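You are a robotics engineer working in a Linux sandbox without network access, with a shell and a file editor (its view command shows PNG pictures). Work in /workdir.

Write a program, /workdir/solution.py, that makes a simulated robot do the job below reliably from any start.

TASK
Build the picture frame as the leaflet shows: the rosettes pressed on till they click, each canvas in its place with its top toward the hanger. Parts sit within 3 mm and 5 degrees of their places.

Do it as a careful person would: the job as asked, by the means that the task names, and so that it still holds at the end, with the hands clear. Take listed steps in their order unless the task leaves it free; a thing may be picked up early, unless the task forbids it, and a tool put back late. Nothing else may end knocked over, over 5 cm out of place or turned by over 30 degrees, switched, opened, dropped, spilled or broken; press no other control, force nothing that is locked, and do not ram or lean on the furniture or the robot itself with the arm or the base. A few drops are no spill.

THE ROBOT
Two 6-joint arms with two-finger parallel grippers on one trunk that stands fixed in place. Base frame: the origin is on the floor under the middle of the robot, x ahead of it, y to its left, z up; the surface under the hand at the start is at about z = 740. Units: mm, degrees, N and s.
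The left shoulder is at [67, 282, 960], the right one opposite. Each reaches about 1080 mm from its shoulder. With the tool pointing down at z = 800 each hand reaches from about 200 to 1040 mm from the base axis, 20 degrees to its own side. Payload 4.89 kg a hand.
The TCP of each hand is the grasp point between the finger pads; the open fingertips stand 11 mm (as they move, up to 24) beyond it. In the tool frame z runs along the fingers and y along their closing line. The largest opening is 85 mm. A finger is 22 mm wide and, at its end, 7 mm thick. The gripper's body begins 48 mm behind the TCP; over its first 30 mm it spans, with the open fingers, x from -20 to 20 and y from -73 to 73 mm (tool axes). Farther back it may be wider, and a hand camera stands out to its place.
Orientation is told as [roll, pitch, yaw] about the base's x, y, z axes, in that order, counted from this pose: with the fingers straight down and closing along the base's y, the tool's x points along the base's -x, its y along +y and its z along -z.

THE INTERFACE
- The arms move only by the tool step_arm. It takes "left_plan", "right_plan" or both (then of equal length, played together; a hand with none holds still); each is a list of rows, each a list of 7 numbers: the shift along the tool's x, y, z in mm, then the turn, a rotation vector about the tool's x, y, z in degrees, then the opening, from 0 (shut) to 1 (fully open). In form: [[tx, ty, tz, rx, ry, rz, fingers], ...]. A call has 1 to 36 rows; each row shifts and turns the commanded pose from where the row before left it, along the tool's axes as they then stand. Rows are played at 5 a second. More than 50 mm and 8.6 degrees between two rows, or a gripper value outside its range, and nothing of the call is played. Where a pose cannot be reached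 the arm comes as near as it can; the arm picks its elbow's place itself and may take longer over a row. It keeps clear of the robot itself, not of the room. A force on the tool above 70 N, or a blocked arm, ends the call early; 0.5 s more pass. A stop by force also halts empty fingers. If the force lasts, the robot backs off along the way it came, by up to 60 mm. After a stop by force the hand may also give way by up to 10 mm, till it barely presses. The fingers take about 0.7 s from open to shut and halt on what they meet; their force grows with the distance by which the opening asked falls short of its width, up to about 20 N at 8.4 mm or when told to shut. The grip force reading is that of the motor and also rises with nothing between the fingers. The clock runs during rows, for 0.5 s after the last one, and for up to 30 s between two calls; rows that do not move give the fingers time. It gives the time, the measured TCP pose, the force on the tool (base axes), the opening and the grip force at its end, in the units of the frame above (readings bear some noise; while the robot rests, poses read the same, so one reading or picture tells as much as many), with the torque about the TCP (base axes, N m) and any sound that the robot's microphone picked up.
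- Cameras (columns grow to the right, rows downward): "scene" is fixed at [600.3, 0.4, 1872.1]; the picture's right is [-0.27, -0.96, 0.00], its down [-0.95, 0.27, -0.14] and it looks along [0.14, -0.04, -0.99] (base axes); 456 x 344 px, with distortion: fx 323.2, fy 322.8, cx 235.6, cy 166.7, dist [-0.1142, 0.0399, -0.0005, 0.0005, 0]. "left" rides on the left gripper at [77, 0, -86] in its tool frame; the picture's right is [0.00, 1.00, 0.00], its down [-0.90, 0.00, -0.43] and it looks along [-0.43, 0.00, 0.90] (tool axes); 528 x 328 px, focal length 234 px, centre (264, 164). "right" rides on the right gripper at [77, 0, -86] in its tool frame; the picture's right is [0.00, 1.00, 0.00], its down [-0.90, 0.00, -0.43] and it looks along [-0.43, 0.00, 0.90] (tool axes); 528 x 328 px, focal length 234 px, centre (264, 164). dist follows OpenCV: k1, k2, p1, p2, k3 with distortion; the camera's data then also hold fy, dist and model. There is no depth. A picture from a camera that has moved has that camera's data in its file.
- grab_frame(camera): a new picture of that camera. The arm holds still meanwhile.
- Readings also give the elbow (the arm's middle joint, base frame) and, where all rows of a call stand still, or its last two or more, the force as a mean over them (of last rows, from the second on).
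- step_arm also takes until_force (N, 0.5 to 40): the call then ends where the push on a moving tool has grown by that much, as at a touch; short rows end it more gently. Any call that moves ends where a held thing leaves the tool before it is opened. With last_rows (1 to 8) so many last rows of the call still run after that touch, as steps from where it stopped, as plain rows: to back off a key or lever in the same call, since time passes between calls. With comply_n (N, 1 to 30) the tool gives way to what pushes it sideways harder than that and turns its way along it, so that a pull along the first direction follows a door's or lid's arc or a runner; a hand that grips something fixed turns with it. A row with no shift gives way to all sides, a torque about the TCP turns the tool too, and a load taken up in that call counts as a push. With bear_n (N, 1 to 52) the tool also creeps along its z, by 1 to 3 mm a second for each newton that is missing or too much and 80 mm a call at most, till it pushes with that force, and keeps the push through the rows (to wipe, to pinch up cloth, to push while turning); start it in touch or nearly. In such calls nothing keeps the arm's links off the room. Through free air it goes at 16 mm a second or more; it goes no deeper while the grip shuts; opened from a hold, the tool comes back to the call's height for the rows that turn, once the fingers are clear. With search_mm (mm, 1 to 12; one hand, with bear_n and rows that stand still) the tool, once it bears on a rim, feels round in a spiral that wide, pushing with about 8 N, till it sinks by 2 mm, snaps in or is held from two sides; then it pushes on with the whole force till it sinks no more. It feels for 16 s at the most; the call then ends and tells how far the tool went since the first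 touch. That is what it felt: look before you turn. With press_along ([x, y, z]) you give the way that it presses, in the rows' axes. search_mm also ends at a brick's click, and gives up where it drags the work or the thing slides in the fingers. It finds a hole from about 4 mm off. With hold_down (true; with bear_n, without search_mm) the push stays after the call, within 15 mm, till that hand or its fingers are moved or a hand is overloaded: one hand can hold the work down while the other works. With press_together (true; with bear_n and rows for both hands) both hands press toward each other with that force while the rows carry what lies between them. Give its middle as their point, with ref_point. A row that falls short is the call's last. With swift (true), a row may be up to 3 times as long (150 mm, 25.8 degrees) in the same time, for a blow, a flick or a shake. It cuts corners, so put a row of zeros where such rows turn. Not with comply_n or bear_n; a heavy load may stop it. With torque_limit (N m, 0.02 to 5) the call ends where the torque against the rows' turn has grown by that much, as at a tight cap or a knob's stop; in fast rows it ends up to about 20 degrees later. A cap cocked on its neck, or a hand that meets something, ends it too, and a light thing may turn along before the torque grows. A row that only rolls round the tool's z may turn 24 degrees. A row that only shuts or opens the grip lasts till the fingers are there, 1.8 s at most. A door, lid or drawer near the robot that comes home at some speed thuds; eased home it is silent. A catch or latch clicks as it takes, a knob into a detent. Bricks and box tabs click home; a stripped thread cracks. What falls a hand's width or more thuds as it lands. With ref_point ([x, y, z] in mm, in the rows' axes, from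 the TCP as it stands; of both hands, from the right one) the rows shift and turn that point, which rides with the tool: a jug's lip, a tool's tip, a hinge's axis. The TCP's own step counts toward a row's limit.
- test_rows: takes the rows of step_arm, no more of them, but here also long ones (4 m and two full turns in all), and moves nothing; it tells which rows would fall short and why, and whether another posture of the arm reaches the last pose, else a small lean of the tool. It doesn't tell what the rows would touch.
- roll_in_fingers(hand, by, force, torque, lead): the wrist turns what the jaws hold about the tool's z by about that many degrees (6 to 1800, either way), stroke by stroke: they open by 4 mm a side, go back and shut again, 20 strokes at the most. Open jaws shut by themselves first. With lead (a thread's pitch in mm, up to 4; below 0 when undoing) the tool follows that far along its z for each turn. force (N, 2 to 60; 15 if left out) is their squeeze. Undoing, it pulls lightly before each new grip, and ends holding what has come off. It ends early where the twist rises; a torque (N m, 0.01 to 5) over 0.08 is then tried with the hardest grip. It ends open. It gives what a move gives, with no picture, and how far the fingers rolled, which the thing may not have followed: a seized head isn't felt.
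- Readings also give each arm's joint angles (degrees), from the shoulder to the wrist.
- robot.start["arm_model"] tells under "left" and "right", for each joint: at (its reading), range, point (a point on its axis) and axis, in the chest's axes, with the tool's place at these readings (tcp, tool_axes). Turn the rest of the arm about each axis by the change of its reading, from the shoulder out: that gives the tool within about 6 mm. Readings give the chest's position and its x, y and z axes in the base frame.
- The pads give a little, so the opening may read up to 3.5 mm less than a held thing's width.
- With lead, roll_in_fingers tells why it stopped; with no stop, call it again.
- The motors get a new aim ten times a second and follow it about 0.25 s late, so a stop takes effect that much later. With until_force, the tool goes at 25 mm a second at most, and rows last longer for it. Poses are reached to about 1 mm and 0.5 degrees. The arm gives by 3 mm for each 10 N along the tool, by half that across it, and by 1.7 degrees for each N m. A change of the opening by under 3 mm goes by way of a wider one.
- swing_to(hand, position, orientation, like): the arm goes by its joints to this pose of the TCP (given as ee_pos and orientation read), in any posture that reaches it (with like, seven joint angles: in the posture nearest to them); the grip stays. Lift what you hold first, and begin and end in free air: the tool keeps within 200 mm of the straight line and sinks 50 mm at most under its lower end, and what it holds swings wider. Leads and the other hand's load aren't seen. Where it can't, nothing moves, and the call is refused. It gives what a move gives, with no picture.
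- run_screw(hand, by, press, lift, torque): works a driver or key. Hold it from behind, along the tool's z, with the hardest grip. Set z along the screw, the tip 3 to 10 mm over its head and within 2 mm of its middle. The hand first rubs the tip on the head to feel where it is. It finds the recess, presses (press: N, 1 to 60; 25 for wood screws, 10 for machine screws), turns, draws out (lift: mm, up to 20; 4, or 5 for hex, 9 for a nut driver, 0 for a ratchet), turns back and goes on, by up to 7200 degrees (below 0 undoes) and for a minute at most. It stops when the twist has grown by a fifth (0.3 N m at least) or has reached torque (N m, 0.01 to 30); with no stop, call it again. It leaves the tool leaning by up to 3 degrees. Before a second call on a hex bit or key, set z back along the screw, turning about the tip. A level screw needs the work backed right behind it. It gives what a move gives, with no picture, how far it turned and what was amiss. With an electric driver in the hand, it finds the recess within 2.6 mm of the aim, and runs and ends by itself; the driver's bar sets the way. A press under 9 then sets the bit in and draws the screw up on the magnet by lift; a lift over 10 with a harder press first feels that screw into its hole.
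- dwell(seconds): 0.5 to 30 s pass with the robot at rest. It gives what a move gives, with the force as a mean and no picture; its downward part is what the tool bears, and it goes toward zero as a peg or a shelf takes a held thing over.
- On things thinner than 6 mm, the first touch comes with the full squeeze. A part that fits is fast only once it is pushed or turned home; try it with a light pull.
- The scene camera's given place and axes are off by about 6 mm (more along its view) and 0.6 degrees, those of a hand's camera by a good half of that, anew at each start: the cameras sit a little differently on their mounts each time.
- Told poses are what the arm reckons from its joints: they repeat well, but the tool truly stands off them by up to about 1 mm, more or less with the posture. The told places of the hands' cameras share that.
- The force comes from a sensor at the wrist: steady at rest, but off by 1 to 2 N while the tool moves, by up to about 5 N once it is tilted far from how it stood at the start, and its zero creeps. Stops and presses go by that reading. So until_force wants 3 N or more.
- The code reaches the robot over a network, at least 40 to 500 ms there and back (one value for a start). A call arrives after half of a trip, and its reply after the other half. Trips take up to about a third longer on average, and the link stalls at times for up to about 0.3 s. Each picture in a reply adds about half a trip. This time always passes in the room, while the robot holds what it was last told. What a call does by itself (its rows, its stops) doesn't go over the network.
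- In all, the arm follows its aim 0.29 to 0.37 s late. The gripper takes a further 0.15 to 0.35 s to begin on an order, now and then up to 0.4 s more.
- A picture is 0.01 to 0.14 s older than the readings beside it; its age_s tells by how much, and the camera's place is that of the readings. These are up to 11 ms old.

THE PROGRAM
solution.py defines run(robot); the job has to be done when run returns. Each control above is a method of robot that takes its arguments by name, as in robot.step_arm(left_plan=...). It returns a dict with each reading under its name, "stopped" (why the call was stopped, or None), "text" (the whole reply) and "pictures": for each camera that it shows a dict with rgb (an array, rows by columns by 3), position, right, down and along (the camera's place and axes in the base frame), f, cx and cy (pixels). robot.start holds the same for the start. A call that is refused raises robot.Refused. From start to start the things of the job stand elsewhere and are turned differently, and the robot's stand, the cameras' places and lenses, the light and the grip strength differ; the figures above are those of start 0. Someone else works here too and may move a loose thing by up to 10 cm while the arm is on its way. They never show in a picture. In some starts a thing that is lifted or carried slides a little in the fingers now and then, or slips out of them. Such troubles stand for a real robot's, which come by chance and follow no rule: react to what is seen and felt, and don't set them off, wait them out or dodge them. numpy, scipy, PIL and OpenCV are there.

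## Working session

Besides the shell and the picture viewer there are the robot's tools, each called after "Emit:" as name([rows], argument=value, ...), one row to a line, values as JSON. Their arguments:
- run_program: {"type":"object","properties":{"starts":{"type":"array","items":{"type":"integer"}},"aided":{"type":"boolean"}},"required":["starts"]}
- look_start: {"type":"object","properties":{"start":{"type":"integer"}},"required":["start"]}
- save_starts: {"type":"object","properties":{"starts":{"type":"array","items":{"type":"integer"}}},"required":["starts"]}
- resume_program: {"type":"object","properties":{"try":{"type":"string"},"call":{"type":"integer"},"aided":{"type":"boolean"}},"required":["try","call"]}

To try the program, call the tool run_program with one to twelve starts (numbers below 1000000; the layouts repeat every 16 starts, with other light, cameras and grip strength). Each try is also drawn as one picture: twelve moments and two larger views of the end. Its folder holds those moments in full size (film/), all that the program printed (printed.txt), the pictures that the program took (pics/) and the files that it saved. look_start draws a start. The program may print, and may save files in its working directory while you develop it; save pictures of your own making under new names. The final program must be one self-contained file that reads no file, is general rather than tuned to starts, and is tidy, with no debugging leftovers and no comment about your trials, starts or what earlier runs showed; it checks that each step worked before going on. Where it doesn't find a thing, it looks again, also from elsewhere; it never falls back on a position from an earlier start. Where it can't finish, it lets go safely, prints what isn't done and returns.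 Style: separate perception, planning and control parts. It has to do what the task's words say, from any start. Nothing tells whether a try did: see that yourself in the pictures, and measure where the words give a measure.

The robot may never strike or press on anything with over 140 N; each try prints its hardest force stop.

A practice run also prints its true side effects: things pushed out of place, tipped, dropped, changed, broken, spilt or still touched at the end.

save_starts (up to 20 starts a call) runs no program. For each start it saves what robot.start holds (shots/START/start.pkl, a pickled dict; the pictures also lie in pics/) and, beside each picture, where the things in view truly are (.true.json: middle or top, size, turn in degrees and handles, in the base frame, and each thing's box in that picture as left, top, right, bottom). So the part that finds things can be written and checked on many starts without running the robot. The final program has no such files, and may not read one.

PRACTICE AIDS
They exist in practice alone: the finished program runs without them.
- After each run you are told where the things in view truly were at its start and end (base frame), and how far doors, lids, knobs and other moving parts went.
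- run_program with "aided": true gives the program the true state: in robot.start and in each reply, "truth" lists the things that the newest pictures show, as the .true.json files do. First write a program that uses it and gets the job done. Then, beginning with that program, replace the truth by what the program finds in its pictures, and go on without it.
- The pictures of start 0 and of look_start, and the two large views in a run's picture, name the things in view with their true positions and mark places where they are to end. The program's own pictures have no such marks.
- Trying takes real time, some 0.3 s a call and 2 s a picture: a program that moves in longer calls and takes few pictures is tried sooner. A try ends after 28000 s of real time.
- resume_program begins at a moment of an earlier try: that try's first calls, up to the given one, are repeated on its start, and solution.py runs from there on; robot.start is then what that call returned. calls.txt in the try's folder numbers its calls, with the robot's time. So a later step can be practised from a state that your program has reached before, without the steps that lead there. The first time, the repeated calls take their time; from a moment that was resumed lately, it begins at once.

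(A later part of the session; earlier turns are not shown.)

```bash
cd /workdir && ls && wc -l src/*
```

```text
bak
build.sh
dv.py
ev.sh
ex1.py
lg.sh
pics
runs
shots
show.py
sm.py
sol.py
solution.py
src
start0
tmp
xlib.py
   207 src/a_geometry.py
   234 src/b_kit.py
   798 src/c_perception.py
   487 src/d_planning.py
    98 src/dev.py
   210 src/e_control.py
    42 src/exp.py
   460 src/f_job.py
    36 src/inject.py
    56 src/motifs.txt
  2628 total
```

```bash
cd /workdir && cat src/d_planning.py
```

```text
# ======================================================================================
# Planning
# ======================================================================================

CARRY_HEIGHT = TABLE_Z + 42     # of the lowest point of a hand or its load between two places
APPROACH = 45.0                 # height of a hand over its grip before it goes down
BACK_LIMIT = 1060.0             # x up to which a travelling hand is clear of the leaflet
LEANS = np.arange(-45, 46, 7.5)
STEEP_LEANS = (-45, 50, 55)
SIDE_LEANS = (-24, -20, -16, -10, 10, 16, 20, 24)
SKEWS = (-32, -24, -16, 16, 24, 32)
FERRY_COST = 2.0
WIDE_SLACK, NARROW_SLACK = 14.0, 7.0    # by which the fingers open wider than a part that they take
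RELEASE_SLACK = 3.0             # by which the fingers open to let go of a part in the frame
SIDE_TIPPING, BACK_TIPPING = 60.0, 97.5     # by which a hand turns a fallen rosette toward upright
MEETING_POINT = (720, 0, 830)   # where one hand passes a fallen bar to the other
MEETING_RUN = 70.0              # how far the hands come straight up to it


class Arm:
    """The reach of one arm."""
    HAND_LENGTH, WRIST_LENGTH, SIDE_OFFSET = 242.0, 99.7, 133.3
    MAX_STRETCH, MAX_ROLL, MIN_WRIST_Z = 809.0, 168.0, TABLE_Z + 85

    def __init__(self, name, start):
        self.name = name
        self.side = 1 if name == "left" else -1
        self.base = np.array(start["chest position"]) + start["arm_model"][name]["point"][0]

    def posture(self, tools):
        """For tool poses: the span from shoulder to wrist, the last joint's angle, and the wrist's height."""
        ahead = tools[..., :3, 2]
        wrist = tools[..., :3, 3] - self.HAND_LENGTH * ahead - self.base
        heading = (np.arctan2(wrist[..., 1], wrist[..., 0])
                   + self.side * np.arcsin(self.SIDE_OFFSET / np.hypot(wrist[..., 0], wrist[..., 1])))
        normal = np.stack([-np.sin(heading), np.cos(heading), np.zeros_like(heading)], -1)
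        link = np.cross(ahead, normal)
        wrist = wrist - self.WRIST_LENGTH * link / np.linalg.norm(link, axis=-1, keepdims=True)
        roll = np.arctan2((normal * tools[..., :3, 0]).sum(-1), (normal * tools[..., :3, 1]).sum(-1))
        return np.sqrt((wrist ** 2).sum(-1) - self.SIDE_OFFSET ** 2), np.degrees(roll), wrist[..., 2] + self.base[2]

    def reaches(self, tools, spare=0.0):
        stretch, roll, height = self.posture(tools)
        return ((stretch <= self.MAX_STRETCH - spare) & (abs(roll) <= self.MAX_ROLL - spare)
                & (height >= self.MIN_WRIST_Z) & (self.side * tools[..., 1, 3] > -320))

    def works_at(self, tools, spare=0.0):
        """Whether it reaches these poses, and those from which it comes down to them."""
        return self.reaches(tools, spare) & self.reaches(raised(tools, APPROACH), spare)

    @property
    def rest(self):
        return pose((560, 560 * self.side, 1000), TOOL_DOWN)

    def viewpoint(self, target, span, yaw=0.0, pitch=0.0):
        """A tool pose whose camera looks at the target from that far, leaning as much as reach requires."""
        outward = np.cross(target - self.base, UP)
        outward /= np.linalg.norm(outward)
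        for lean in np.arange(0, 46, 5):
            rotation = twist(np.r_[0, 0, 0, lean * outward])[:3, :3] @ turn("z", yaw) @ turn("y", pitch) @ TOOL_DOWN
            tool = pose(target, rotation @ CAMERA_MOUNT[:3, :3]) @ pose((0, 0, -span)) @ inverse(CAMERA_MOUNT)
            if self.reaches(tool) and apply(tool, hand_points(MAX_OPENING))[:, 2].min() > CARRY_HEIGHT - 5:
                return tool
        return None


@cache
def hand_points(gap):
    """Points on the outside of a hand with its camera, in the tool frame."""
    outline = Shape(4.0)
    for low, high in hand_boxes(gap):
        outline.block(low, high)
    directions = np.array([d for d in itertools.product((-1, 0, 1), repeat=3) if any(d)], float)
    housing = CAMERA_MOUNT[:3, 3] + 32 * directions / np.linalg.norm(directions, axis=1, keepdims=True)
    coupling = [circle(39, 16) + (0, 0, z) for z in (-78, -105, -130)]
    return np.vstack([outline.edges[0], corners_of(hand_boxes(gap)), housing, *coupling])


def is_clear(points, obstacles, margin):
    """Whether the points can come straight down without touching the table or a level (shape, pose)."""
    points = points[points[:, 2] < CARRY_HEIGHT]
    for shape, place in obstacles:
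        local = apply(inverse(place), points)[:, None]
        low, high = shape.boxes[:, 0], shape.boxes[:, 1]
        over = ((local[..., :2] > low[:, :2] - margin) & (local[..., :2] < high[:, :2] + margin)).all(2)
        if (over & (local[..., 2] < high[:, 2] + 1)).any():
            return False
    return bool((points[:, 2] > TABLE_Z + 0.5).all())


@dataclass(eq=False)
class Grip:
    """One way to hold a part. Poses are those of the tool in the part's frame."""
    approach: np.ndarray    # as the fingers shut
    held: np.ndarray        # once the pads have set the part straight
    width: float
    cost: float
    slacks: tuple = (WIDE_SLACK, NARROW_SLACK)

    def points(self, tool, slack):
        """The hand's outline at a tool pose, from open by slack to shut on the part."""
        return apply(tool, np.vstack([hand_points(self.width), hand_points(self.width + slack)]))


def leaning_grip(kind, shift, yaw, width, lean):
    """The tool pose that centres the pads' contact on the part, with the tool leaning about their closing line."""
    rotation = turn("y", lean) @ TOOL_DOWN
    along, up = np.meshgrid(np.linspace(-FINGER_HALF_WIDTH, FINGER_HALF_WIDTH, 45), np.linspace(0, 20, 41))
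    pad = np.c_[along.ravel(), np.zeros(along.size), finger_length(width) - up.ravel()] @ rotation.T
    height = kind.tip_height - pad[:, 2].min()
    touching = pad[pad[:, 2] + height < kind.size[2]]
    return level(shift, 0, 0, yaw) @ pose((-touching[:, 0].mean(), 0, height), rotation)


@cache
def grips_for(kind):
    """The grips that are exact enough to set a part into its place, cheapest first."""
    grips = []
    for (shift, yaw, width), lean in itertools.product(kind.grips, LEANS):
        tool = leaning_grip(kind, shift, yaw, width, lean)
        slope = max(sighting_slope(kind, inverse(tool) @ pose((slide, 0, 0)), width) for slide in (-3, 3))
        cost = (lean / 28) ** 2 + (shift / 70) ** 2 + min(0.7 * slope, 3) + 0.4 * (width > 60)
        if apply(tool, hand_points(width))[:, 2].min() > 1 and apply(tool, CAMERA_MOUNT[:3, 3])[2] > 62:
            grips.append(Grip(tool, tool, width, cost))
    return sorted(grips, key=lambda grip: grip.cost)


def steep_grips(kind):
    for (shift, yaw, width), lean in itertools.product(kind.grips, STEEP_LEANS):
        for skew in (0, kind.symmetry / 2) if kind is ROSETTE else (0,):
            tool = leaning_grip(kind, shift, yaw + skew, width, lean)
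            yield Grip(tool, tool, width, 1 + (lean / 28) ** 2 + (shift / 70) ** 2)


def turned_about_tips(grip, rotation):
    tips = pose(apply(grip.held, (0, 0, finger_length(grip.width))))
    return tips @ pose(rotation=rotation) @ inverse(tips) @ grip.held


def sideways_grips(kind):
    """The tool leans to a finger's side; the pads tip the bar as they shut."""
    for grip, lean in itertools.product(grips_for(kind), SIDE_LEANS):
        tool = turned_about_tips(grip, turn("x", lean))
        tool = raised(tool, 1.0 - grip.points(tool, NARROW_SLACK)[:, 2].min())
        tips = apply(tool, [(x, y, finger_length(grip.width)) for y in (-grip.width / 2, grip.width / 2)
                            for x in (-FINGER_HALF_WIDTH, FINGER_HALF_WIDTH)])
        if tips[:, 2].reshape(2, 2).min(1).max() < kind.size[2] - 2.8:
            yield Grip(tool, grip.held, grip.width, grip.cost + 2 + (lean / 12) ** 2, (NARROW_SLACK,))


def skew_grips(kind):
    """The tool stands askew; the pads swing the bar round on the table as they shut."""
    for grip, skew in itertools.product(grips_for(kind), SKEWS):
        angle = np.radians(abs(skew))
        slack = round(grip.width * (1 / np.cos(angle) - 1) + 2 * FINGER_HALF_WIDTH * np.tan(angle) + WIDE_SLACK)
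        if grip.held[2, 2] > -0.85:
            yield Grip(turned_about_tips(grip, turn("z", skew)), grip.held, grip.width,
                       grip.cost + 5 + (skew / 15) ** 2, (slack,))


@cache
def fetching_grips_for(kind):
    """The exact grips and rougher ones that reach farther, cheapest first."""
    grips = [*grips_for(kind), *steep_grips(kind)]
    if kind.landmarks:
        grips += [*sideways_grips(kind), *skew_grips(kind)]
    return sorted(grips, key=lambda grip: grip.cost)


def tipped(kind, grip):
    """The pose over a spot of the table from which a fallen rosette drops a turn nearer to upright."""
    place = pose(rotation=turn("y", -SIDE_TIPPING if kind.righted is ROSETTE else -BACK_TIPPING))
    points = apply(place, np.vstack([kind.shape.edges[0], grip.points(grip.held, NARROW_SLACK)]))
    return raised(place, 1.5 - points[:, 2].min())


@dataclass(eq=False)
class Handover:
    """A fallen bar goes to the other hand, which takes it a quarter turn nearer to upright."""
    place: np.ndarray       # of the bar as the giver knows it
    taker: Arm
    grip: Grip
    righted_place: np.ndarray


@dataclass(eq=False)
class Move:
    """One carry. The part goes to a slot, or to a spot on the table, or else it is turned toward upright."""
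    arm: Arm
    part: Part
    turned: float           # by which of its symmetries the part's frame is turned for the grip
    grip: Grip
    slack: float            # by which the fingers open wider than the part
    cost: float
    slot: Slot = None
    spot: np.ndarray = None

    @property
    def source(self):
        return self.part.place @ level(0, 0, 0, self.turned)


class Layout:
    """Where everything is thought to be."""

    def __init__(self, board, table_map):
        self.board = board
        self.table_map = table_map
        self.loose = []
        self.fitted = {}    # slot: the pose of its part in the board's frame

    def open_slots(self):
        """The empty slots of the first step that is not done."""
        steps = ([slot for slot in step if slot not in self.fitted] for step in STEPS)
        return next((slots for slots in steps if slots), [])

    def missing(self):
        """How many parts of each kind are known neither in the frame nor on the table."""
        needed = Counter(slot.kind for slot in SLOTS if slot not in self.fitted)
        return needed - Counter(part.kind.upright for part in self.loose)

    def seat(self, slot):
        """Where the slot's part belongs. A short divider goes by the notch of the long one, as that stands."""
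        shift = np.zeros(3)
        if slot.kind is SHORT_DIVIDER and SPINE in self.fitted:
            notch = slot.seat[:3, 3] * (1, 0, 0)
            shift = (apply(self.fitted[SPINE], notch) - notch) * (1, 1, 0)
        return self.board @ pose(shift) @ slot.seat

    def frame(self, without=None):
        """The board and what is on it, as (shape, pose)."""
        return [(BOARD.shape, self.board)] + [(slot.kind.shape, self.board @ place)
                                              for slot, place in self.fitted.items() if slot is not without]

    def ideal_frame(self):
        """The same with each part in the middle of its play, as far as a finger would nudge it."""
        return [(BOARD.shape, self.board)] + [(slot.kind.shape, self.board @ slot.seat) for slot in self.fitted]

    def bodies(self, without=None):
        return self.frame() + [(part.kind.shape, part.place) for part in self.loose if part is not without]

    def near(self, place, without=None):
        return [body for body in self.bodies(without)
                if distance(body[1], place) < 230 + np.linalg.norm(body[0].corners[-1])]

    def leaves_room(self, points, tool, without=None):
        """Whether some points round a tool pose are clear of the table and of all that is on it."""
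        return (is_clear(points, self.near(tool, without), 2.0)
                and not self.table_map.lookup(self.table_map.leaflet, points).any())


class Planner:
    """Chooses arms, grips and the order of the parts within a step."""

    def __init__(self, arms, layout):
        self.arms, self.layout = arms, layout
        self.shunned = []   # tool poses under which something has gone wrong

    def shuns(self, tool):
        return any(distance(tool, other) < 8 and angle_between(tool, other) < 5 for other in self.shunned)

    def placings(self, slot):
        """The (arm, grip) with which a part can be set into the slot, cheapest first."""
        seat = raised(self.layout.board @ slot.seat, slot.kind.release_height)
        obstacles = self.layout.ideal_frame()
        result = []
        for grip in grips_for(slot.kind):
            tool = seat @ grip.held
            arms = [arm for arm in self.arms if arm.works_at(tool, spare=3)]
            if arms and not self.shuns(tool) and is_clear(grip.points(tool, RELEASE_SLACK), obstacles, 0.7):
                result += [(arm, grip) for arm in arms]
        return result

    def has_room(self, arm, tool, width):
        """Whether a hand that holds something so wide can go down to about that pose at the frame."""
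        points = apply(raised(tool, 3.5), hand_points(width))
        return arm.reaches(tool, spare=-5) and is_clear(points, self.layout.ideal_frame(), -0.5)

    def dipping_paths(self, arm, slot, load):
        """The tool's ways to take a canvas into its cell. A corner between dividers is the best to go first."""
        corners = sorted(itertools.product((-1, 1), repeat=2), key=lambda corner: slot.seat[:2, 3] @ corner)
        paths = ([place @ inverse(load.held) for place in dipping_path(self.layout.seat(slot), corner)]
                 for corner in [*corners, (0, 0)])
        return [path for path in paths if all(self.has_room(arm, tool, load.width) for tool in path)]

    def handover(self, giver, kind, grip):
        """How an arm that holds a fallen bar by that grip can pass it on, or None."""
        taker = next(arm for arm in self.arms if arm is not giver)
        for swing in (0, -20, 20, -40, 40):
            place = level(*MEETING_POINT, swing) @ pose(rotation=turn("x", -45 * giver.side))
            place = place @ level(0, 0, 0, 90 - 90 * giver.side)
            righted_place = place @ kind.stance @ inverse(kind.righted.stance)
            for other in grips_for(kind.righted):
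                apart = abs(grip.held[0, 3] - other.held[0, 3])
                ways = ((giver, place @ grip.held), (taker, righted_place @ other.held))
                if apart > 39 and max(grip.held[2, 2], other.held[2, 2]) < -0.999 and all(
                        arm.reaches(tool @ pose((0, 0, -back)), 10) for arm, tool in ways for back in (0, MEETING_RUN)):
                    return Handover(place, taker, other, righted_place)
        return None

    def rightings(self, kind):
        """The (arm, grip) with which a fallen part can be turned toward upright, cheapest first."""
        ways = [(arm, grip) for grip in grips_for(kind) for arm in self.arms]
        if kind.upright is not ROSETTE:
            return [(arm, grip) for arm, grip in ways if grip.held[2, 2] < -0.999 and self.handover(arm, kind, grip)]
        releases = [tipped(kind, grip) @ grip.held for _, grip in ways]
        return [way for way, tool in zip(ways, releases) if tool[2, 2] < -0.37 and (tool @ CAMERA_MOUNT)[2, 3] > 55]

    def picking(self, arm, part, grip):
        """(turn, slack) with which the arm can take a part by the grip, or None."""
        for turned in np.arange(0, 360, part.kind.symmetry):
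            tool = part.place @ level(0, 0, 0, turned) @ grip.approach
            if not arm.works_at(tool, spare=-5 * (grip.cost > 3.5)) or self.shuns(tool):
                continue
            for slack in np.minimum(grip.slacks, MAX_OPENING - grip.width):
                points = grip.points(tool, slack)
                if grip.approach is not grip.held:
                    swept = apply(tool @ inverse(grip.held), part.kind.shape.edges[0])
                    points = np.vstack([points, np.maximum(swept, (-np.inf, -np.inf, TABLE_Z + 1))])
                if self.layout.leaves_room(points, tool, without=part):
                    return turned, slack
        return None

    def direct(self, part, ways, slot):
        """A carry by the first of some (arm, grip) with which the part can be taken, or None."""
        for arm, grip in ways:
            found = self.picking(arm, part, grip)
            if found:
                travel = distance(part.place, self.layout.seat(slot)) if slot else 0
                return Move(arm, part, found[0], grip, found[1], slot=slot,
                            cost=grip.cost + 0.3 * (found[1] < WIDE_SLACK) + travel / 2000)
        return None

    def free_spots(self, part):
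        """Level poses on the bare table, with room for the fingers all round."""
        table_map = self.layout.table_map
        free = table_map.top & ~table_map.covered_by(Part(BOARD, self.layout.board), 20)
        for other in self.layout.loose:
            if other is not part:
                free &= ~table_map.covered_by(other, 0)
        for tool in self.shunned:
            free &= np.linalg.norm(table_map.points[..., :2] - tool[:2, 3], axis=2) > 15
        room = cv2.distanceTransform(free.astype(np.uint8), cv2.DIST_L2, 3) * table_map.STEP > 24
        spots = np.array([level(x, y, TABLE_Z, yaw) for x in range(660, 961, 20) for y in range(-520, 521, 20)
                          for yaw in range(0, 360, 15)])
        length, width, _ = part.kind.size
        outline = np.array([(x, y, 0, 1) for x in np.linspace(-length / 2, length / 2, 9)
                            for y in (-width / 2, 0, width / 2)])
        points = np.einsum("nij,kj->nki", spots, outline)
        return spots[table_map.lookup(room, points).all(1)]

    def cheapest_release(self, part, width, tools, costs):
        """The index of the cheapest of some tool poses at which a hand has room to let go of a part, or None."""
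        for index in np.argsort(costs)[:min(300, np.isfinite(costs).sum())]:
            points = apply(tools[index], hand_points(width + NARROW_SLACK))
            if self.layout.leaves_room(points + max(3.5, TABLE_Z + 1 - points[:, 2].min()) * UP, tools[index], part):
                return index
        return None

    def resting_spot(self, arm, load, tool, attitude=pose()):
        """The pose at which a load can be set down with the least travel, or None. It may be asked to be tilted."""
        part = Part(load.kind, tool @ load.held)
        spots = self.free_spots(part) @ attitude
        tools = spots @ inverse(load.held)
        effort = np.linalg.norm(tools[:, :3, 3] - tool[:3, 3], axis=1) - 40 * (tools[:, :3, 0] @ tool[:3, 0])
        effort += np.maximum(spots[:, 0, 3] - 820, 0)
        index = self.cheapest_release(part, load.width, tools, np.where(arm.works_at(tools, spare=10), effort, np.inf))
        return None if index is None else spots[index]

    def ferry(self, part, ways):
        """A carry to a spot on the table from which the part can go on by one of some (arm, grip)."""
        spots = self.free_spots(part)
        onward = np.full(len(spots), np.inf)
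        for arm, grip in ways[:12]:
            onward = np.minimum(onward, np.where(arm.works_at(spots @ grip.held, spare=10), grip.cost, np.inf))
        detour = sum(np.linalg.norm(spots[:, :2, 3] - place[:2, 3], axis=1) for place in (part.place, self.layout.board))
        best = None
        for grip, arm in itertools.product(fetching_grips_for(part.kind), self.arms):
            floor = FERRY_COST + 0.4 * grip.cost
            if not np.isfinite(onward).any() or best and floor + onward.min() >= best.cost - 0.3:
                break
            found = self.picking(arm, part, grip)
            if found:
                tools = spots @ grip.held
                costs = np.where(arm.works_at(tools, spare=6), floor + onward + detour / 2000, np.inf)
                index = self.cheapest_release(part, grip.width, tools, costs)
                if index is not None and (best is None or costs[index] < best.cost):
                    best = Move(arm, part, found[0], grip, found[1], costs[index], spot=spots[index])
        return best

    def move_for(self, part, ways, slot=None):
        """The carry by one of some (arm, grip), or one that makes it possible or much easier; or None."""
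        move = self.direct(part, ways, slot)
        if ways and (move is None or move.cost > FERRY_COST + ways[0][1].cost + 0.3):
            options = [option for option in (move, self.ferry(part, ways)) if option]
            move = min(options, key=lambda option: option.cost, default=None)
        return move

    def moves_to(self, slots, parts):
        """The carries of the best pairing of parts with slots, cheapest first."""
        costs, placings = np.full((len(slots), len(parts)), 1e6), [self.placings(slot) for slot in slots]
        for (i, slot), (j, part) in itertools.product(enumerate(slots), enumerate(parts)):
            if part.kind is slot.kind and placings[i]:
                move = self.direct(part, placings[i], slot)
                costs[i, j] = min(move.cost if move else np.inf, FERRY_COST + placings[i][0][1].cost + 0.5)
        for i, j in sorted(zip(*linear_sum_assignment(costs)), key=lambda pair: costs[pair]):
            if costs[i, j] < 1e6:
                yield self.move_for(parts[j], placings[i], slots[i])

    def next_move(self, slots):
        """The next carry toward filling these slots, or None. Parts that have fallen or gone astray go first."""
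        parts = [part for part in self.layout.loose if any(part.kind.upright is slot.kind for slot in slots)]
        moves = itertools.chain(
            (self.move_for(part, self.rightings(part.kind)) for part in parts if part.kind.righted),
            self.moves_to(slots, [part for part in parts if part.is_stray]), self.moves_to(slots, parts))
        return next((move for move in moves if move), None)


class Aim:
    """Where round its seen place a seat may truly lie, given the tries that have missed it."""
    OFFSETS = np.linspace(-2.5, 2.5, 51)

    def __init__(self, play):
        self.play = play
        self.belief = np.outer(*((1 + (self.OFFSETS / spread) ** 2 / 4) ** -2.5 for spread in (0.5, 0.35)))

    def _chances(self, offset, blur):
        """For each true offset of the seat, the chance that a try at the given offset goes in."""
        return ndtr((self.OFFSETS - offset + self.play) / blur) - ndtr((self.OFFSETS - offset - self.play) / blur)

    def missed(self, along, across):
        self.belief *= 1 - 0.9 * np.outer(self._chances(along, 0.2), self._chances(across, 0.2))

    @property
    def best(self):
        """The most promising offset from the seat, as a pose."""
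        chances = self._chances(self.OFFSETS[:, None], 0.3)
        chance = chances @ self.belief @ chances.T
        return level(*self.OFFSETS[list(np.unravel_index(chance.argmax(), chance.shape))], 0)


def dipping_path(seat, corner):
    """Poses of a canvas that dip one of its corners into the cell, push the walls aside with it, and level it."""
    low = pose((35 * corner[0], 25 * corner[1], 0))
    dipped = low @ pose(rotation=turn("y", 6 * corner[0]) @ turn("x", -8.5 * corner[1])) @ inverse(low)
    stations = ((-2.0, 30, dipped), (-2.0, 15, dipped), (-2.0, 6.5, dipped), (1.4, 6.5, dipped), (1.4, 6.5, pose()),
                (0.1, 6.5, pose()), (0.1, CANVAS_RELEASE, pose()))
    return [seat @ pose((*np.multiply(corner, push), height)) @ tilt for push, height, tilt in stations]


def yaw_and_lean(tool):
    """Splits a tool's orientation into a turn about the upright and a lean in the turned frame."""
    axis = np.cross(-UP, tool[:3, 2])
    lean = axis / (np.linalg.norm(axis) + 1e-12) * np.degrees(np.arccos(np.clip(-tool[2, 2], -1, 1)))
    yaw = yaw_of(twist(np.r_[0, 0, 0, -lean])[:3, :3] @ tool[:3, :3] @ TOOL_DOWN)
    return yaw, turn("z", -yaw) @ lean


def route(arm, start, goal, outline):
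    """Tool poses from start to goal that keep an outline (tool frame) over the parts and off the leaflet."""
    def made_safe(tool):
        points = apply(tool, outline)
        tool = pose((min(0, BACK_LIMIT - points[:, 0].max()), 0, max(0, CARRY_HEIGHT - points[:, 2].min()))) @ tool
        inward = np.r_[arm.base[:2] - tool[:2, 3], 0]
        while arm.posture(tool)[0] > arm.MAX_STRETCH + 1:
            tool = pose(3 * inward / np.linalg.norm(inward)) @ tool
        return tool

    def at_height_of(tool, other):
        return raised(tool, max(0, other[2, 3] - tool[2, 3]))

    (yaw, lean), (goal_yaw, goal_lean) = yaw_and_lean(start), yaw_and_lean(goal)
    if distance(start, goal) < 12 and angle_between(start, goal) < 4:
        return [goal]
    candidates = []
    for swing in wrap(goal_yaw - yaw) + np.array([0, -360, 360]):
        count = 2 + int(max(distance(start, goal) / 35, abs(swing) / 7, np.linalg.norm(goal_lean - lean) / 7))
        tools = [made_safe(pose(start[:3, 3] + share * (goal[:3, 3] - start[:3, 3]), turn("z", yaw + share * swing))
                           @ twist(np.r_[0, 0, 0, lean + share * (goal_lean - lean)]) @ pose(rotation=TOOL_DOWN))
                 for share in np.linspace(0, 1, count)]
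        candidates.append((abs(np.unwrap(arm.posture(np.array(tools))[1], period=360)).max(), tools))
        if candidates[-1][0] < 174:
            break
    tools = min(candidates, key=lambda candidate: candidate[0])[1]
    return [at_height_of(start, tools[0]), *tools, at_height_of(goal, tools[-1]), goal]
```

```bash
cd /workdir && cat src/f_job.py
```

```text
# ======================================================================================
# The job
# ======================================================================================

SURVEY_TARGETS = ((790, 430), (790, 130), (980, 130), (980, 430))
SURVEY_VIEWS = ((345, 0), (320, 25), (330, -25))            # span and yaw, in turn
CALIBRATION_VIEWS = ((220, 0, 0), (160, 50, 0), (160, 95, 0), (160, 135, 0), (160, 0, -30), (160, -45, 0),
                     (160, -90, -25), (160, -135, 0))     # span, yaw and pitch
SEARCH_VIEWS = ((320, 0), (240, 100), (240, -100))          # span and yaw
CLOSE_VIEWS = ((170, 0), (170, 100), (170, -100))
LEAST_SUPPORT = 0.42
PATIENCE = 16       # so many carries or searches in a row may fail to add a part to the frame


class Eyes:
    """Takes the hands round for pictures and keeps the layout up to date."""

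    def __init__(self, hands):
        self.hands = hands
        self.layout = None
        self.survey_views = itertools.cycle(SURVEY_VIEWS)

    def views_from(self, hand, viewpoints):
        views = []
        for tool in viewpoints:
            if tool is not None:
                hand.travel(tool, MAX_OPENING)
                views.append(hand.look())
        return views

    def views_round(self, hand, place, spans_and_yaws):
        target = np.r_[place[:2, 3], TABLE_Z]
        return self.views_from(hand, [hand.arm.viewpoint(target, span, yaw * hand.arm.side)
                                      for span, yaw in spans_and_yaws])

    def survey(self):
        """Pictures of the whole table, from other places than the last time."""
        views, (span, yaw) = [], next(self.survey_views)
        for name in ("left", "right"):
            hand = self.hands.use(name)
            targets = [np.array([x, y * hand.arm.side, TABLE_Z]) for x, y in SURVEY_TARGETS]
            views += self.views_from(hand, [hand.arm.viewpoint(target, span, yaw) for target in targets])
        return views

    def find_board(self, views):
        """Finds the board and its hanger, and learns from it how the cameras sit. Returns its pose."""
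        table_map = TableMap(views)
        found = detect(table_map, views, {BOARD: 1}, table_map.top)
        if not found:
            raise Setback("the board is not to be seen")
        board, close_views = found[0].place, []
        for name in ("right", "left"):
            hand = self.hands.use(name)
            target = board[:3, 3] + (-30, 50 * hand.arm.side, 0)
            own_views = self.views_from(hand, [hand.arm.viewpoint(target, span, yaw * hand.arm.side, pitch)
                                               for span, yaw, pitch in CALIBRATION_VIEWS])
            board = calibrate(own_views, board)
            if board is None:
                raise Setback(f"the {name} camera's views of the board do not agree")
            close_views += own_views
        hanger = hanger_side(close_views, board)
        if abs(hanger) < 0.1:
            raise Setback("the hanger is not to be seen")
        return board @ level(0, 0, 0, 0 if hanger > 0 else 180)

    def get_ready(self):
        views = self.survey()
        self.layout = Layout(self.find_board(views), TableMap(views))
        self.look_for_parts(views, self.layout.table_map)
        for part in self.layout.loose:
            part.doubtful = False

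    # ---- loose parts -------------------------------------------------------------------

    def search(self, views, bodies):
        return Search(views, bodies, self.layout.table_map)

    def look_for_parts(self, views, table_map, least_support=0.0):
        """Forgets the parts that have gone from their places, and looks for the missing ones on the table."""
        layout = self.layout
        if layout.loose:
            search = self.search(views, layout.frame())
            layout.loose = [part for part in layout.loose if search.presence(part.kind, part.place) > -0.15]
        region = table_map.seen & layout.table_map.lookup(layout.table_map.top, table_map.points)
        layout.loose += detect(table_map, views, layout.missing(), region, [Part(BOARD, layout.board), *layout.loose],
                               least_support)

    def look_for_strays(self, views, place, reach):
        """Looks for the missing parts of the present step in any pose, also on top of other things."""
        layout = self.layout
        for kind in {slot.kind for slot in layout.open_slots()} & set(layout.missing()):
            middles = layout.table_map.space_round(place, reach)
            layout.loose += best_of(self.search(views, layout.bodies()).strays(kind, middles), 0.3)

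    def examine(self, part):
        """Looks closely at a part that may have fallen over."""
        layout = self.layout
        hand = self.hands.use("left" if part.place[1, 3] > 0 else "right")
        views = self.views_round(hand, part.place, CLOSE_VIEWS)
        layout.loose.remove(part)
        if views:
            search = self.search(views, layout.bodies())
            fits = [search.lie_of(part)]
            if fits[0].score < 0.7:
                fits += search.strays(part.kind.upright, layout.table_map.space_round(part.place, 50))
            layout.loose += [replace(fit, doubtful=False) for fit in best_of(fits, LEAST_SUPPORT)]

    def look_near(self, hand, place):
        """Looks afresh round a place, and from more sides as long as something is missing."""
        views = []
        for span_and_yaw in SEARCH_VIEWS:
            views += self.views_round(hand, place, [span_and_yaw])
            if views:
                self.look_for_parts(views, TableMap.around(views, place), 0.55)
                if not self.layout.missing():
                    return
        if views:
            for slot in self.layout.open_slots():
                if self.layout.missing()[slot.kind] and slot.kind is not ROSETTE:
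                    self.sees_in_place(views, slot)
            self.look_for_strays(views, place, 200)

    def look_everywhere(self):
        views = self.survey()
        self.look_for_parts(views, TableMap(views))
        if self.layout.missing():
            self.look_near(self.hands.active, self.layout.board)
            self.look_for_strays(views, self.layout.board, 750)

    def sight_part(self, hand, part, shift):
        """Checks that a part lies where it was, and refines its place."""
        view, others = hand.look(), self.layout.near(part.place, without=part)
        place, support = fit_lying([view], part, others, shift)
        if support < LEAST_SUPPORT or self.search([view], others).presence(part.kind, place) < -0.05:
            self.layout.loose.remove(part)
            raise Setback(f"the {part.kind.name} is not where it was")
        part.place = place
        if part.kind.motif and motif_match(view, part.kind, place)[1] < -0.2:
            part.place = place @ level(0, 0, 0, 180)
            raise Setback(f"the {part.kind.name} lies the other way up")

    def sight_load(self, hand, keen=True, occluders=()):
        """Looks how the load sits in the fingers. Returns the view."""
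        hand.check_load()
        load, view = hand.load, hand.look()
        held, support = track_held(view, load.kind, load.held, keen, occluders)
        if support > 0.35:
            load.held = held
        return view

    # ---- the frame ---------------------------------------------------------------------

    def fit_board(self, views, board, occluders=(), shift=4.0):
        """The board's pose near a guess, and its support. Canvases have too much play to count."""
        bodies = shifted(self.layout.frame(), board @ inverse(self.layout.board))
        return fit_frame(views, [body for body in bodies if body[0].picture is None],
                         [*occluders, *(body for body in bodies if body[0].picture is not None)], shift)

    def sight_frame(self, views, occluders=()):
        """Refines where the frame stands."""
        layout = self.layout
        board, support = self.fit_board(views, layout.board, occluders)
        if support < 0.55:
            wide_board, wide_support = self.fit_board(views, layout.board, occluders, 12)
            if wide_support > max(0.55, support + 0.15):
                board, support = wide_board, wide_support
        if support < 0.35:
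            raise FrameLost("the board is not where it was")
        layout.board = board

    def sight_spine(self, view, occluders):
        """Refines where the long divider stands in its groove."""
        layout = self.layout
        place, support = fit_fitted([view], LONG_DIVIDER, layout.board @ layout.fitted[SPINE],
                                    [*occluders, *layout.frame(without=SPINE)], play=0.25)
        if support > 0.5:
            layout.fitted[SPINE] = inverse(layout.board) @ place

    def find_frame(self, hand):
        """Looks for the frame, as far as it is built, round the place where it was."""
        layout = self.layout
        views = self.views_round(hand, layout.board, ((345, 0), (345, 70)))
        table_map = TableMap.around(views, layout.board)
        kind = replace(BOARD, mounted=tuple((slot.kind.shape, place) for slot, place in layout.fitted.items()))
        guesses = [layout.board]
        for part in table_map.find(kind, table_map.seen, 1):
            swing = wrap(yaw_of(part.place) - yaw_of(layout.board), 180)
            guesses.append(level(*part.place[:3, 3], yaw_of(layout.board) + swing))
        board, support = max((self.fit_board(views, guess, shift=10) for guess in guesses), key=lambda fit: fit[1])
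        if support < LEAST_SUPPORT:
            raise FrameLost("the board is not to be seen")
        layout.board = board

    def sees_in_place(self, views, slot):
        """Whether the slot's part shows in it, the right way up. If so, it is noted as fitted."""
        layout, kind = self.layout, slot.kind
        others = layout.frame(without=slot)
        place, support = fit_fitted(views, kind, layout.seat(slot), others)
        if kind.motif:
            alike, upright = np.mean([motif_match(view, kind, place) for view in views], 0)
            seen = upright > 0 and support > (0.25 if alike > 0.7 else LEAST_SUPPORT)
        else:
            seen = support > LEAST_SUPPORT
        seen = (seen and distance(place, layout.board @ slot.seat) < 3.6
                and self.search(views, others).presence(kind, place) > 0)
        if seen:
            layout.fitted[slot] = inverse(layout.board) @ place
        return seen

    def check_slots(self, views, slots):
        """Takes a part off the list of the fitted if it does not show in its slot. A rosette's click is proof enough."""
        for slot in slots:
            if not self.sees_in_place(views, slot) and slot.kind is not ROSETTE:
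                del self.layout.fitted[slot]
                raise Setback(f"the {slot.label} does not show in its place")

    def inspect(self, hand):
        """A last look at the finished picture."""
        views = self.views_round(hand, self.layout.board, ((210, 0), (210, 100)))
        self.sight_frame(views)
        self.check_slots(views, STEPS[-1])


class Job:
    """Plans and carries until the frame is built."""

    def __init__(self, robot):
        self.hands = Hands(robot)
        self.eyes = Eyes(self.hands)
        self.planner = None
        self.done = False

    @property
    def layout(self):
        return self.eyes.layout

    # ---- one carry ---------------------------------------------------------------------

    def pick(self, hand, move):
        part, grip = move.part, move.grip
        hand.travel(raised(move.source @ grip.approach, APPROACH), grip.width + move.slack)
        self.eyes.sight_part(hand, part, 6)
        goal = move.source @ grip.approach
        hand.follow([raised(goal, 28)], stride=10)
        hand.follow([goal], stride=5, until_force=8)
        self.eyes.sight_part(hand, part, 3)
        if abs(hand.tool[2, 3] - goal[2, 3]) > 2.5 or distance(hand.tool, move.source @ grip.approach) > 3.5:
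            raise Setback(f"the fingers did not get round the {part.kind.name}")
        hand.set_opening(0)
        hand.load = Load.taken(part.kind, grip, inverse(hand.tool) @ move.source)
        self.layout.loose.remove(part)
        if not hand.is_holding:
            hand.let_go(move.slack)
            raise Setback(f"the fingers missed the {part.kind.name}")
        hand.rise(15)
        hand.check_load()

    def put_down(self, hand, spot):
        """Sets the load on the table."""
        kind = hand.load.kind
        hand.travel(raised(spot, CARRY_HEIGHT - TABLE_Z) @ inverse(hand.load.held))
        if not kind.righted:
            self.eyes.sight_load(hand)
        goal = spot @ inverse(hand.load.held)
        if not hand.follow([raised(goal, 25), raised(goal, 4)], stride=5, until_force=6):
            hand.lower(goal[2, 3] - 2)
        hand.check_load()
        if apply(hand.tool, hand_points(hand.load.width))[:, 2].min() > TABLE_Z + kind.size[2] + 2:
            raise Setback(f"something is in the way of the {kind.name}")
        middle = apply(spot, (0, 0, kind.size[2] / 2))
        self.layout.loose.append(Part(kind, level(*middle[:2], TABLE_Z, yaw_of(spot))))
        hand.let_go(NARROW_SLACK)

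    def put_back(self, hand, attitude=pose()):
        """Sets the load on the nearest free spot of the table."""
        spot = self.planner.resting_spot(hand.arm, hand.load, hand.tool, attitude)
        if spot is None:
            raise Setback(f"there is no room for the {hand.load.kind.name}")
        self.put_down(hand, spot)

    def turn_over(self, hand, grip):
        """Sets a fallen part down a turn nearer to upright."""
        kind = hand.load.kind
        if kind.upright is ROSETTE:
            self.put_back(hand, tipped(kind, grip))
        else:
            self.put_back(self.hands.hand_over(self.planner.handover(hand.arm, kind, grip)))

    def height_over_seat(self, hand, slot, points=None):
        """How high the load stands over its seat, at the pads or at the highest of some of its points."""
        points = [hand.load.pinch] if points is None else points
        height = apply(inverse(self.layout.seat(slot)) @ hand.tool @ hand.load.held, points)[:, 2].max()
        return height - slot.kind.release_height

    def is_seated(self, hand, slot):
        """Whether the load has gone all the way down, at the pads and at its ends."""
        if self.height_over_seat(hand, slot) > 8:
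            return False
        self.eyes.sight_load(hand, False, self.layout.frame())
        return (self.height_over_seat(hand, slot) < 2.3
                and self.height_over_seat(hand, slot, slot.kind.shape.corners[::2]) < 4.5)

    def slide_in(self, hand, slot, bottom):
        """Slides a divider that has caught on the edge of a pad into the groove beside it."""
        offset = (inverse(self.layout.board @ slot.seat) @ hand.tool @ hand.load.held)[1, 3]
        for shift in (-1.4, 2.6):
            if hand.is_holding and 1.0 < self.height_over_seat(hand, slot) < 4.8:
                hand.slide_across(shift if offset > 0 else -shift)
                hand.lower(bottom)

    def set_in(self, hand, slot, aim):
        """One try to take the load straight down to its seat. Returns whether it is in."""
        kind, seat = slot.kind, self.layout.seat(slot)
        goal = seat @ aim.best @ inverse(hand.load.held)
        if not self.planner.has_room(hand.arm, goal, hand.load.width):
            raise Setback(f"the {kind.name} sits badly in the fingers")
        entry, bottom = raised(goal, kind.entry_height + 3.5), goal[2, 3] - 2.5
        hand.clicked = False
        if hand.follow([entry], stride=5, until_force=8):
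            return False
        hand.settle(entry, aim.play)
        hand.lower(bottom)
        aim.missed(*(inverse(seat) @ hand.tool @ hand.load.held)[:2, 3])
        if kind in (LONG_DIVIDER, SHORT_DIVIDER):
            self.slide_in(hand, slot, bottom)
        elif self.height_over_seat(hand, slot) > 3 and hand.is_holding and not hand.clicked:
            hand.feel_for_pegs()
        if kind is not ROSETTE:
            return self.is_seated(hand, slot)
        if not hand.clicked and hand.is_holding and self.height_over_seat(hand, slot) < 6:
            hand.lower(goal[2, 3] - 10, 25, stride=1)
        return hand.clicked

    def dip_in(self, hand, slot, attempt):
        """One try to take a canvas into its cell, corner first. Returns whether it is in."""
        paths = self.planner.dipping_paths(hand.arm, slot, hand.load)
        if not paths:
            raise Setback(f"the {slot.kind.name} sits badly in the fingers")
        path = paths[attempt % len(paths)]
        if not hand.follow(path[:2], stride=5, swing=3, until_force=8):
            hand.follow(path[2:], stride=1.5, swing=2, until_force=10)
        return self.is_seated(hand, slot)

    def insert(self, hand, slot):
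        """Takes the load to its slot and sets it in, with a fresh look after each miss."""
        kind, load, seat = slot.kind, hand.load, self.layout.seat(slot)
        hand.travel(raised(seat, CARRY_HEIGHT - seat[2, 3]) @ inverse(load.held))
        aim = Aim(0.5 if kind is SHORT_DIVIDER else 0.85)
        for attempt in range(10 if kind is SHORT_DIVIDER else 5):
            view = self.eyes.sight_load(hand)
            carried = [(kind.shape, view.tool @ load.held)]
            self.eyes.sight_frame([view], carried)
            if kind is SHORT_DIVIDER:
                self.eyes.sight_spine(view, carried)
            if self.dip_in(hand, slot, attempt) if kind.motif else self.set_in(hand, slot, aim):
                return
            hand.rise()
        raise Setback(f"the {slot.label} does not go in")

    def fit(self, hand, slot):
        """Sets the load into its slot, lets go and checks it."""
        self.insert(hand, slot)
        hand.let_go(RELEASE_SLACK if slot.kind.motif else NARROW_SLACK)
        self.layout.fitted[slot] = inverse(self.layout.board) @ self.layout.seat(slot)
        view = hand.look()
        self.eyes.sight_frame([view])
        self.eyes.check_slots([view], [slot])

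    def carry(self, move):
        hand = self.hands.use(move.arm.name)
        self.pick(hand, move)
        if move.slot:
            self.fit(hand, move.slot)
        elif move.spot is not None:
            self.put_down(hand, move.spot)
        else:
            self.turn_over(hand, move.grip)

    # ---- the whole ---------------------------------------------------------------------

    def empty(self, hand):
        """Lifts a hand clear and puts its load, if any, back on the table."""
        if not hand.is_holding:
            hand.load = None
        hand.rise()
        self.hands.use(hand.name)
        if hand.load:
            self.put_back(hand)

    def recover(self, setback):
        """Empties the hand and looks afresh at the place where things went wrong."""
        hand = self.hands.active
        place = hand.tool
        self.empty(hand)
        if self.planner:
            self.planner.shunned.append(place)
            if isinstance(setback, FrameLost):
                self.eyes.find_frame(hand)
            self.eyes.look_near(hand, place)

    def advance(self):
        """Does the next thing that has to be done."""
        if self.planner is None:
            self.eyes.get_ready()
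            self.planner = Planner([hand.arm for hand in self.hands], self.layout)
        slots = self.layout.open_slots()
        if not slots:
            self.eyes.inspect(self.hands.active)
            self.done = True
            return
        if any(self.layout.missing()[slot.kind] for slot in slots):
            self.eyes.look_everywhere()
            slots = self.layout.open_slots()
        for part in [part for part in self.layout.loose if part.doubtful]:
            self.eyes.examine(part)
        move = self.planner.next_move(slots)
        if move:
            self.carry(move)
        elif self.planner.shunned:
            self.planner.shunned.clear()
        elif slots:
            print("no way to fetch the", slots[0].label)
            self.layout.loose = [part for part in self.layout.loose if part.kind.upright is not slots[0].kind]

    def build(self):
        setback, most_fitted, fruitless = None, 0, 0
        while not self.done and fruitless < PATIENCE:
            try:
                if setback:
                    self.recover(setback)
                setback = None
                self.advance()
            except Setback as trouble:
                print(trouble)
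                setback = trouble
            fitted = len(self.layout.fitted) if self.layout else 0
            most_fitted, fruitless = max(most_fitted, fitted), 0 if fitted > most_fitted else fruitless + 1

    def finish(self):
        """Lets go of whatever is held, takes the hands clear and says what is not done."""
        hand = self.hands.active
        try:
            self.empty(hand)
        except Setback as trouble:
            print(trouble)
            if hand.load:
                hand.lower(TABLE_Z, stride=3)
                hand.let_go(NARROW_SLACK)
        self.hands.park()
        left = [slot.label for slot in SLOTS if not self.layout or slot not in self.layout.fitted]
        print("not done: " + ", ".join(left) if left else "the frame is built")


def run(robot):
    job = Job(robot)
    try:
        job.build()
    except Exception as error:
        print("the job was broken off:", repr(error))
    job.finish()
```

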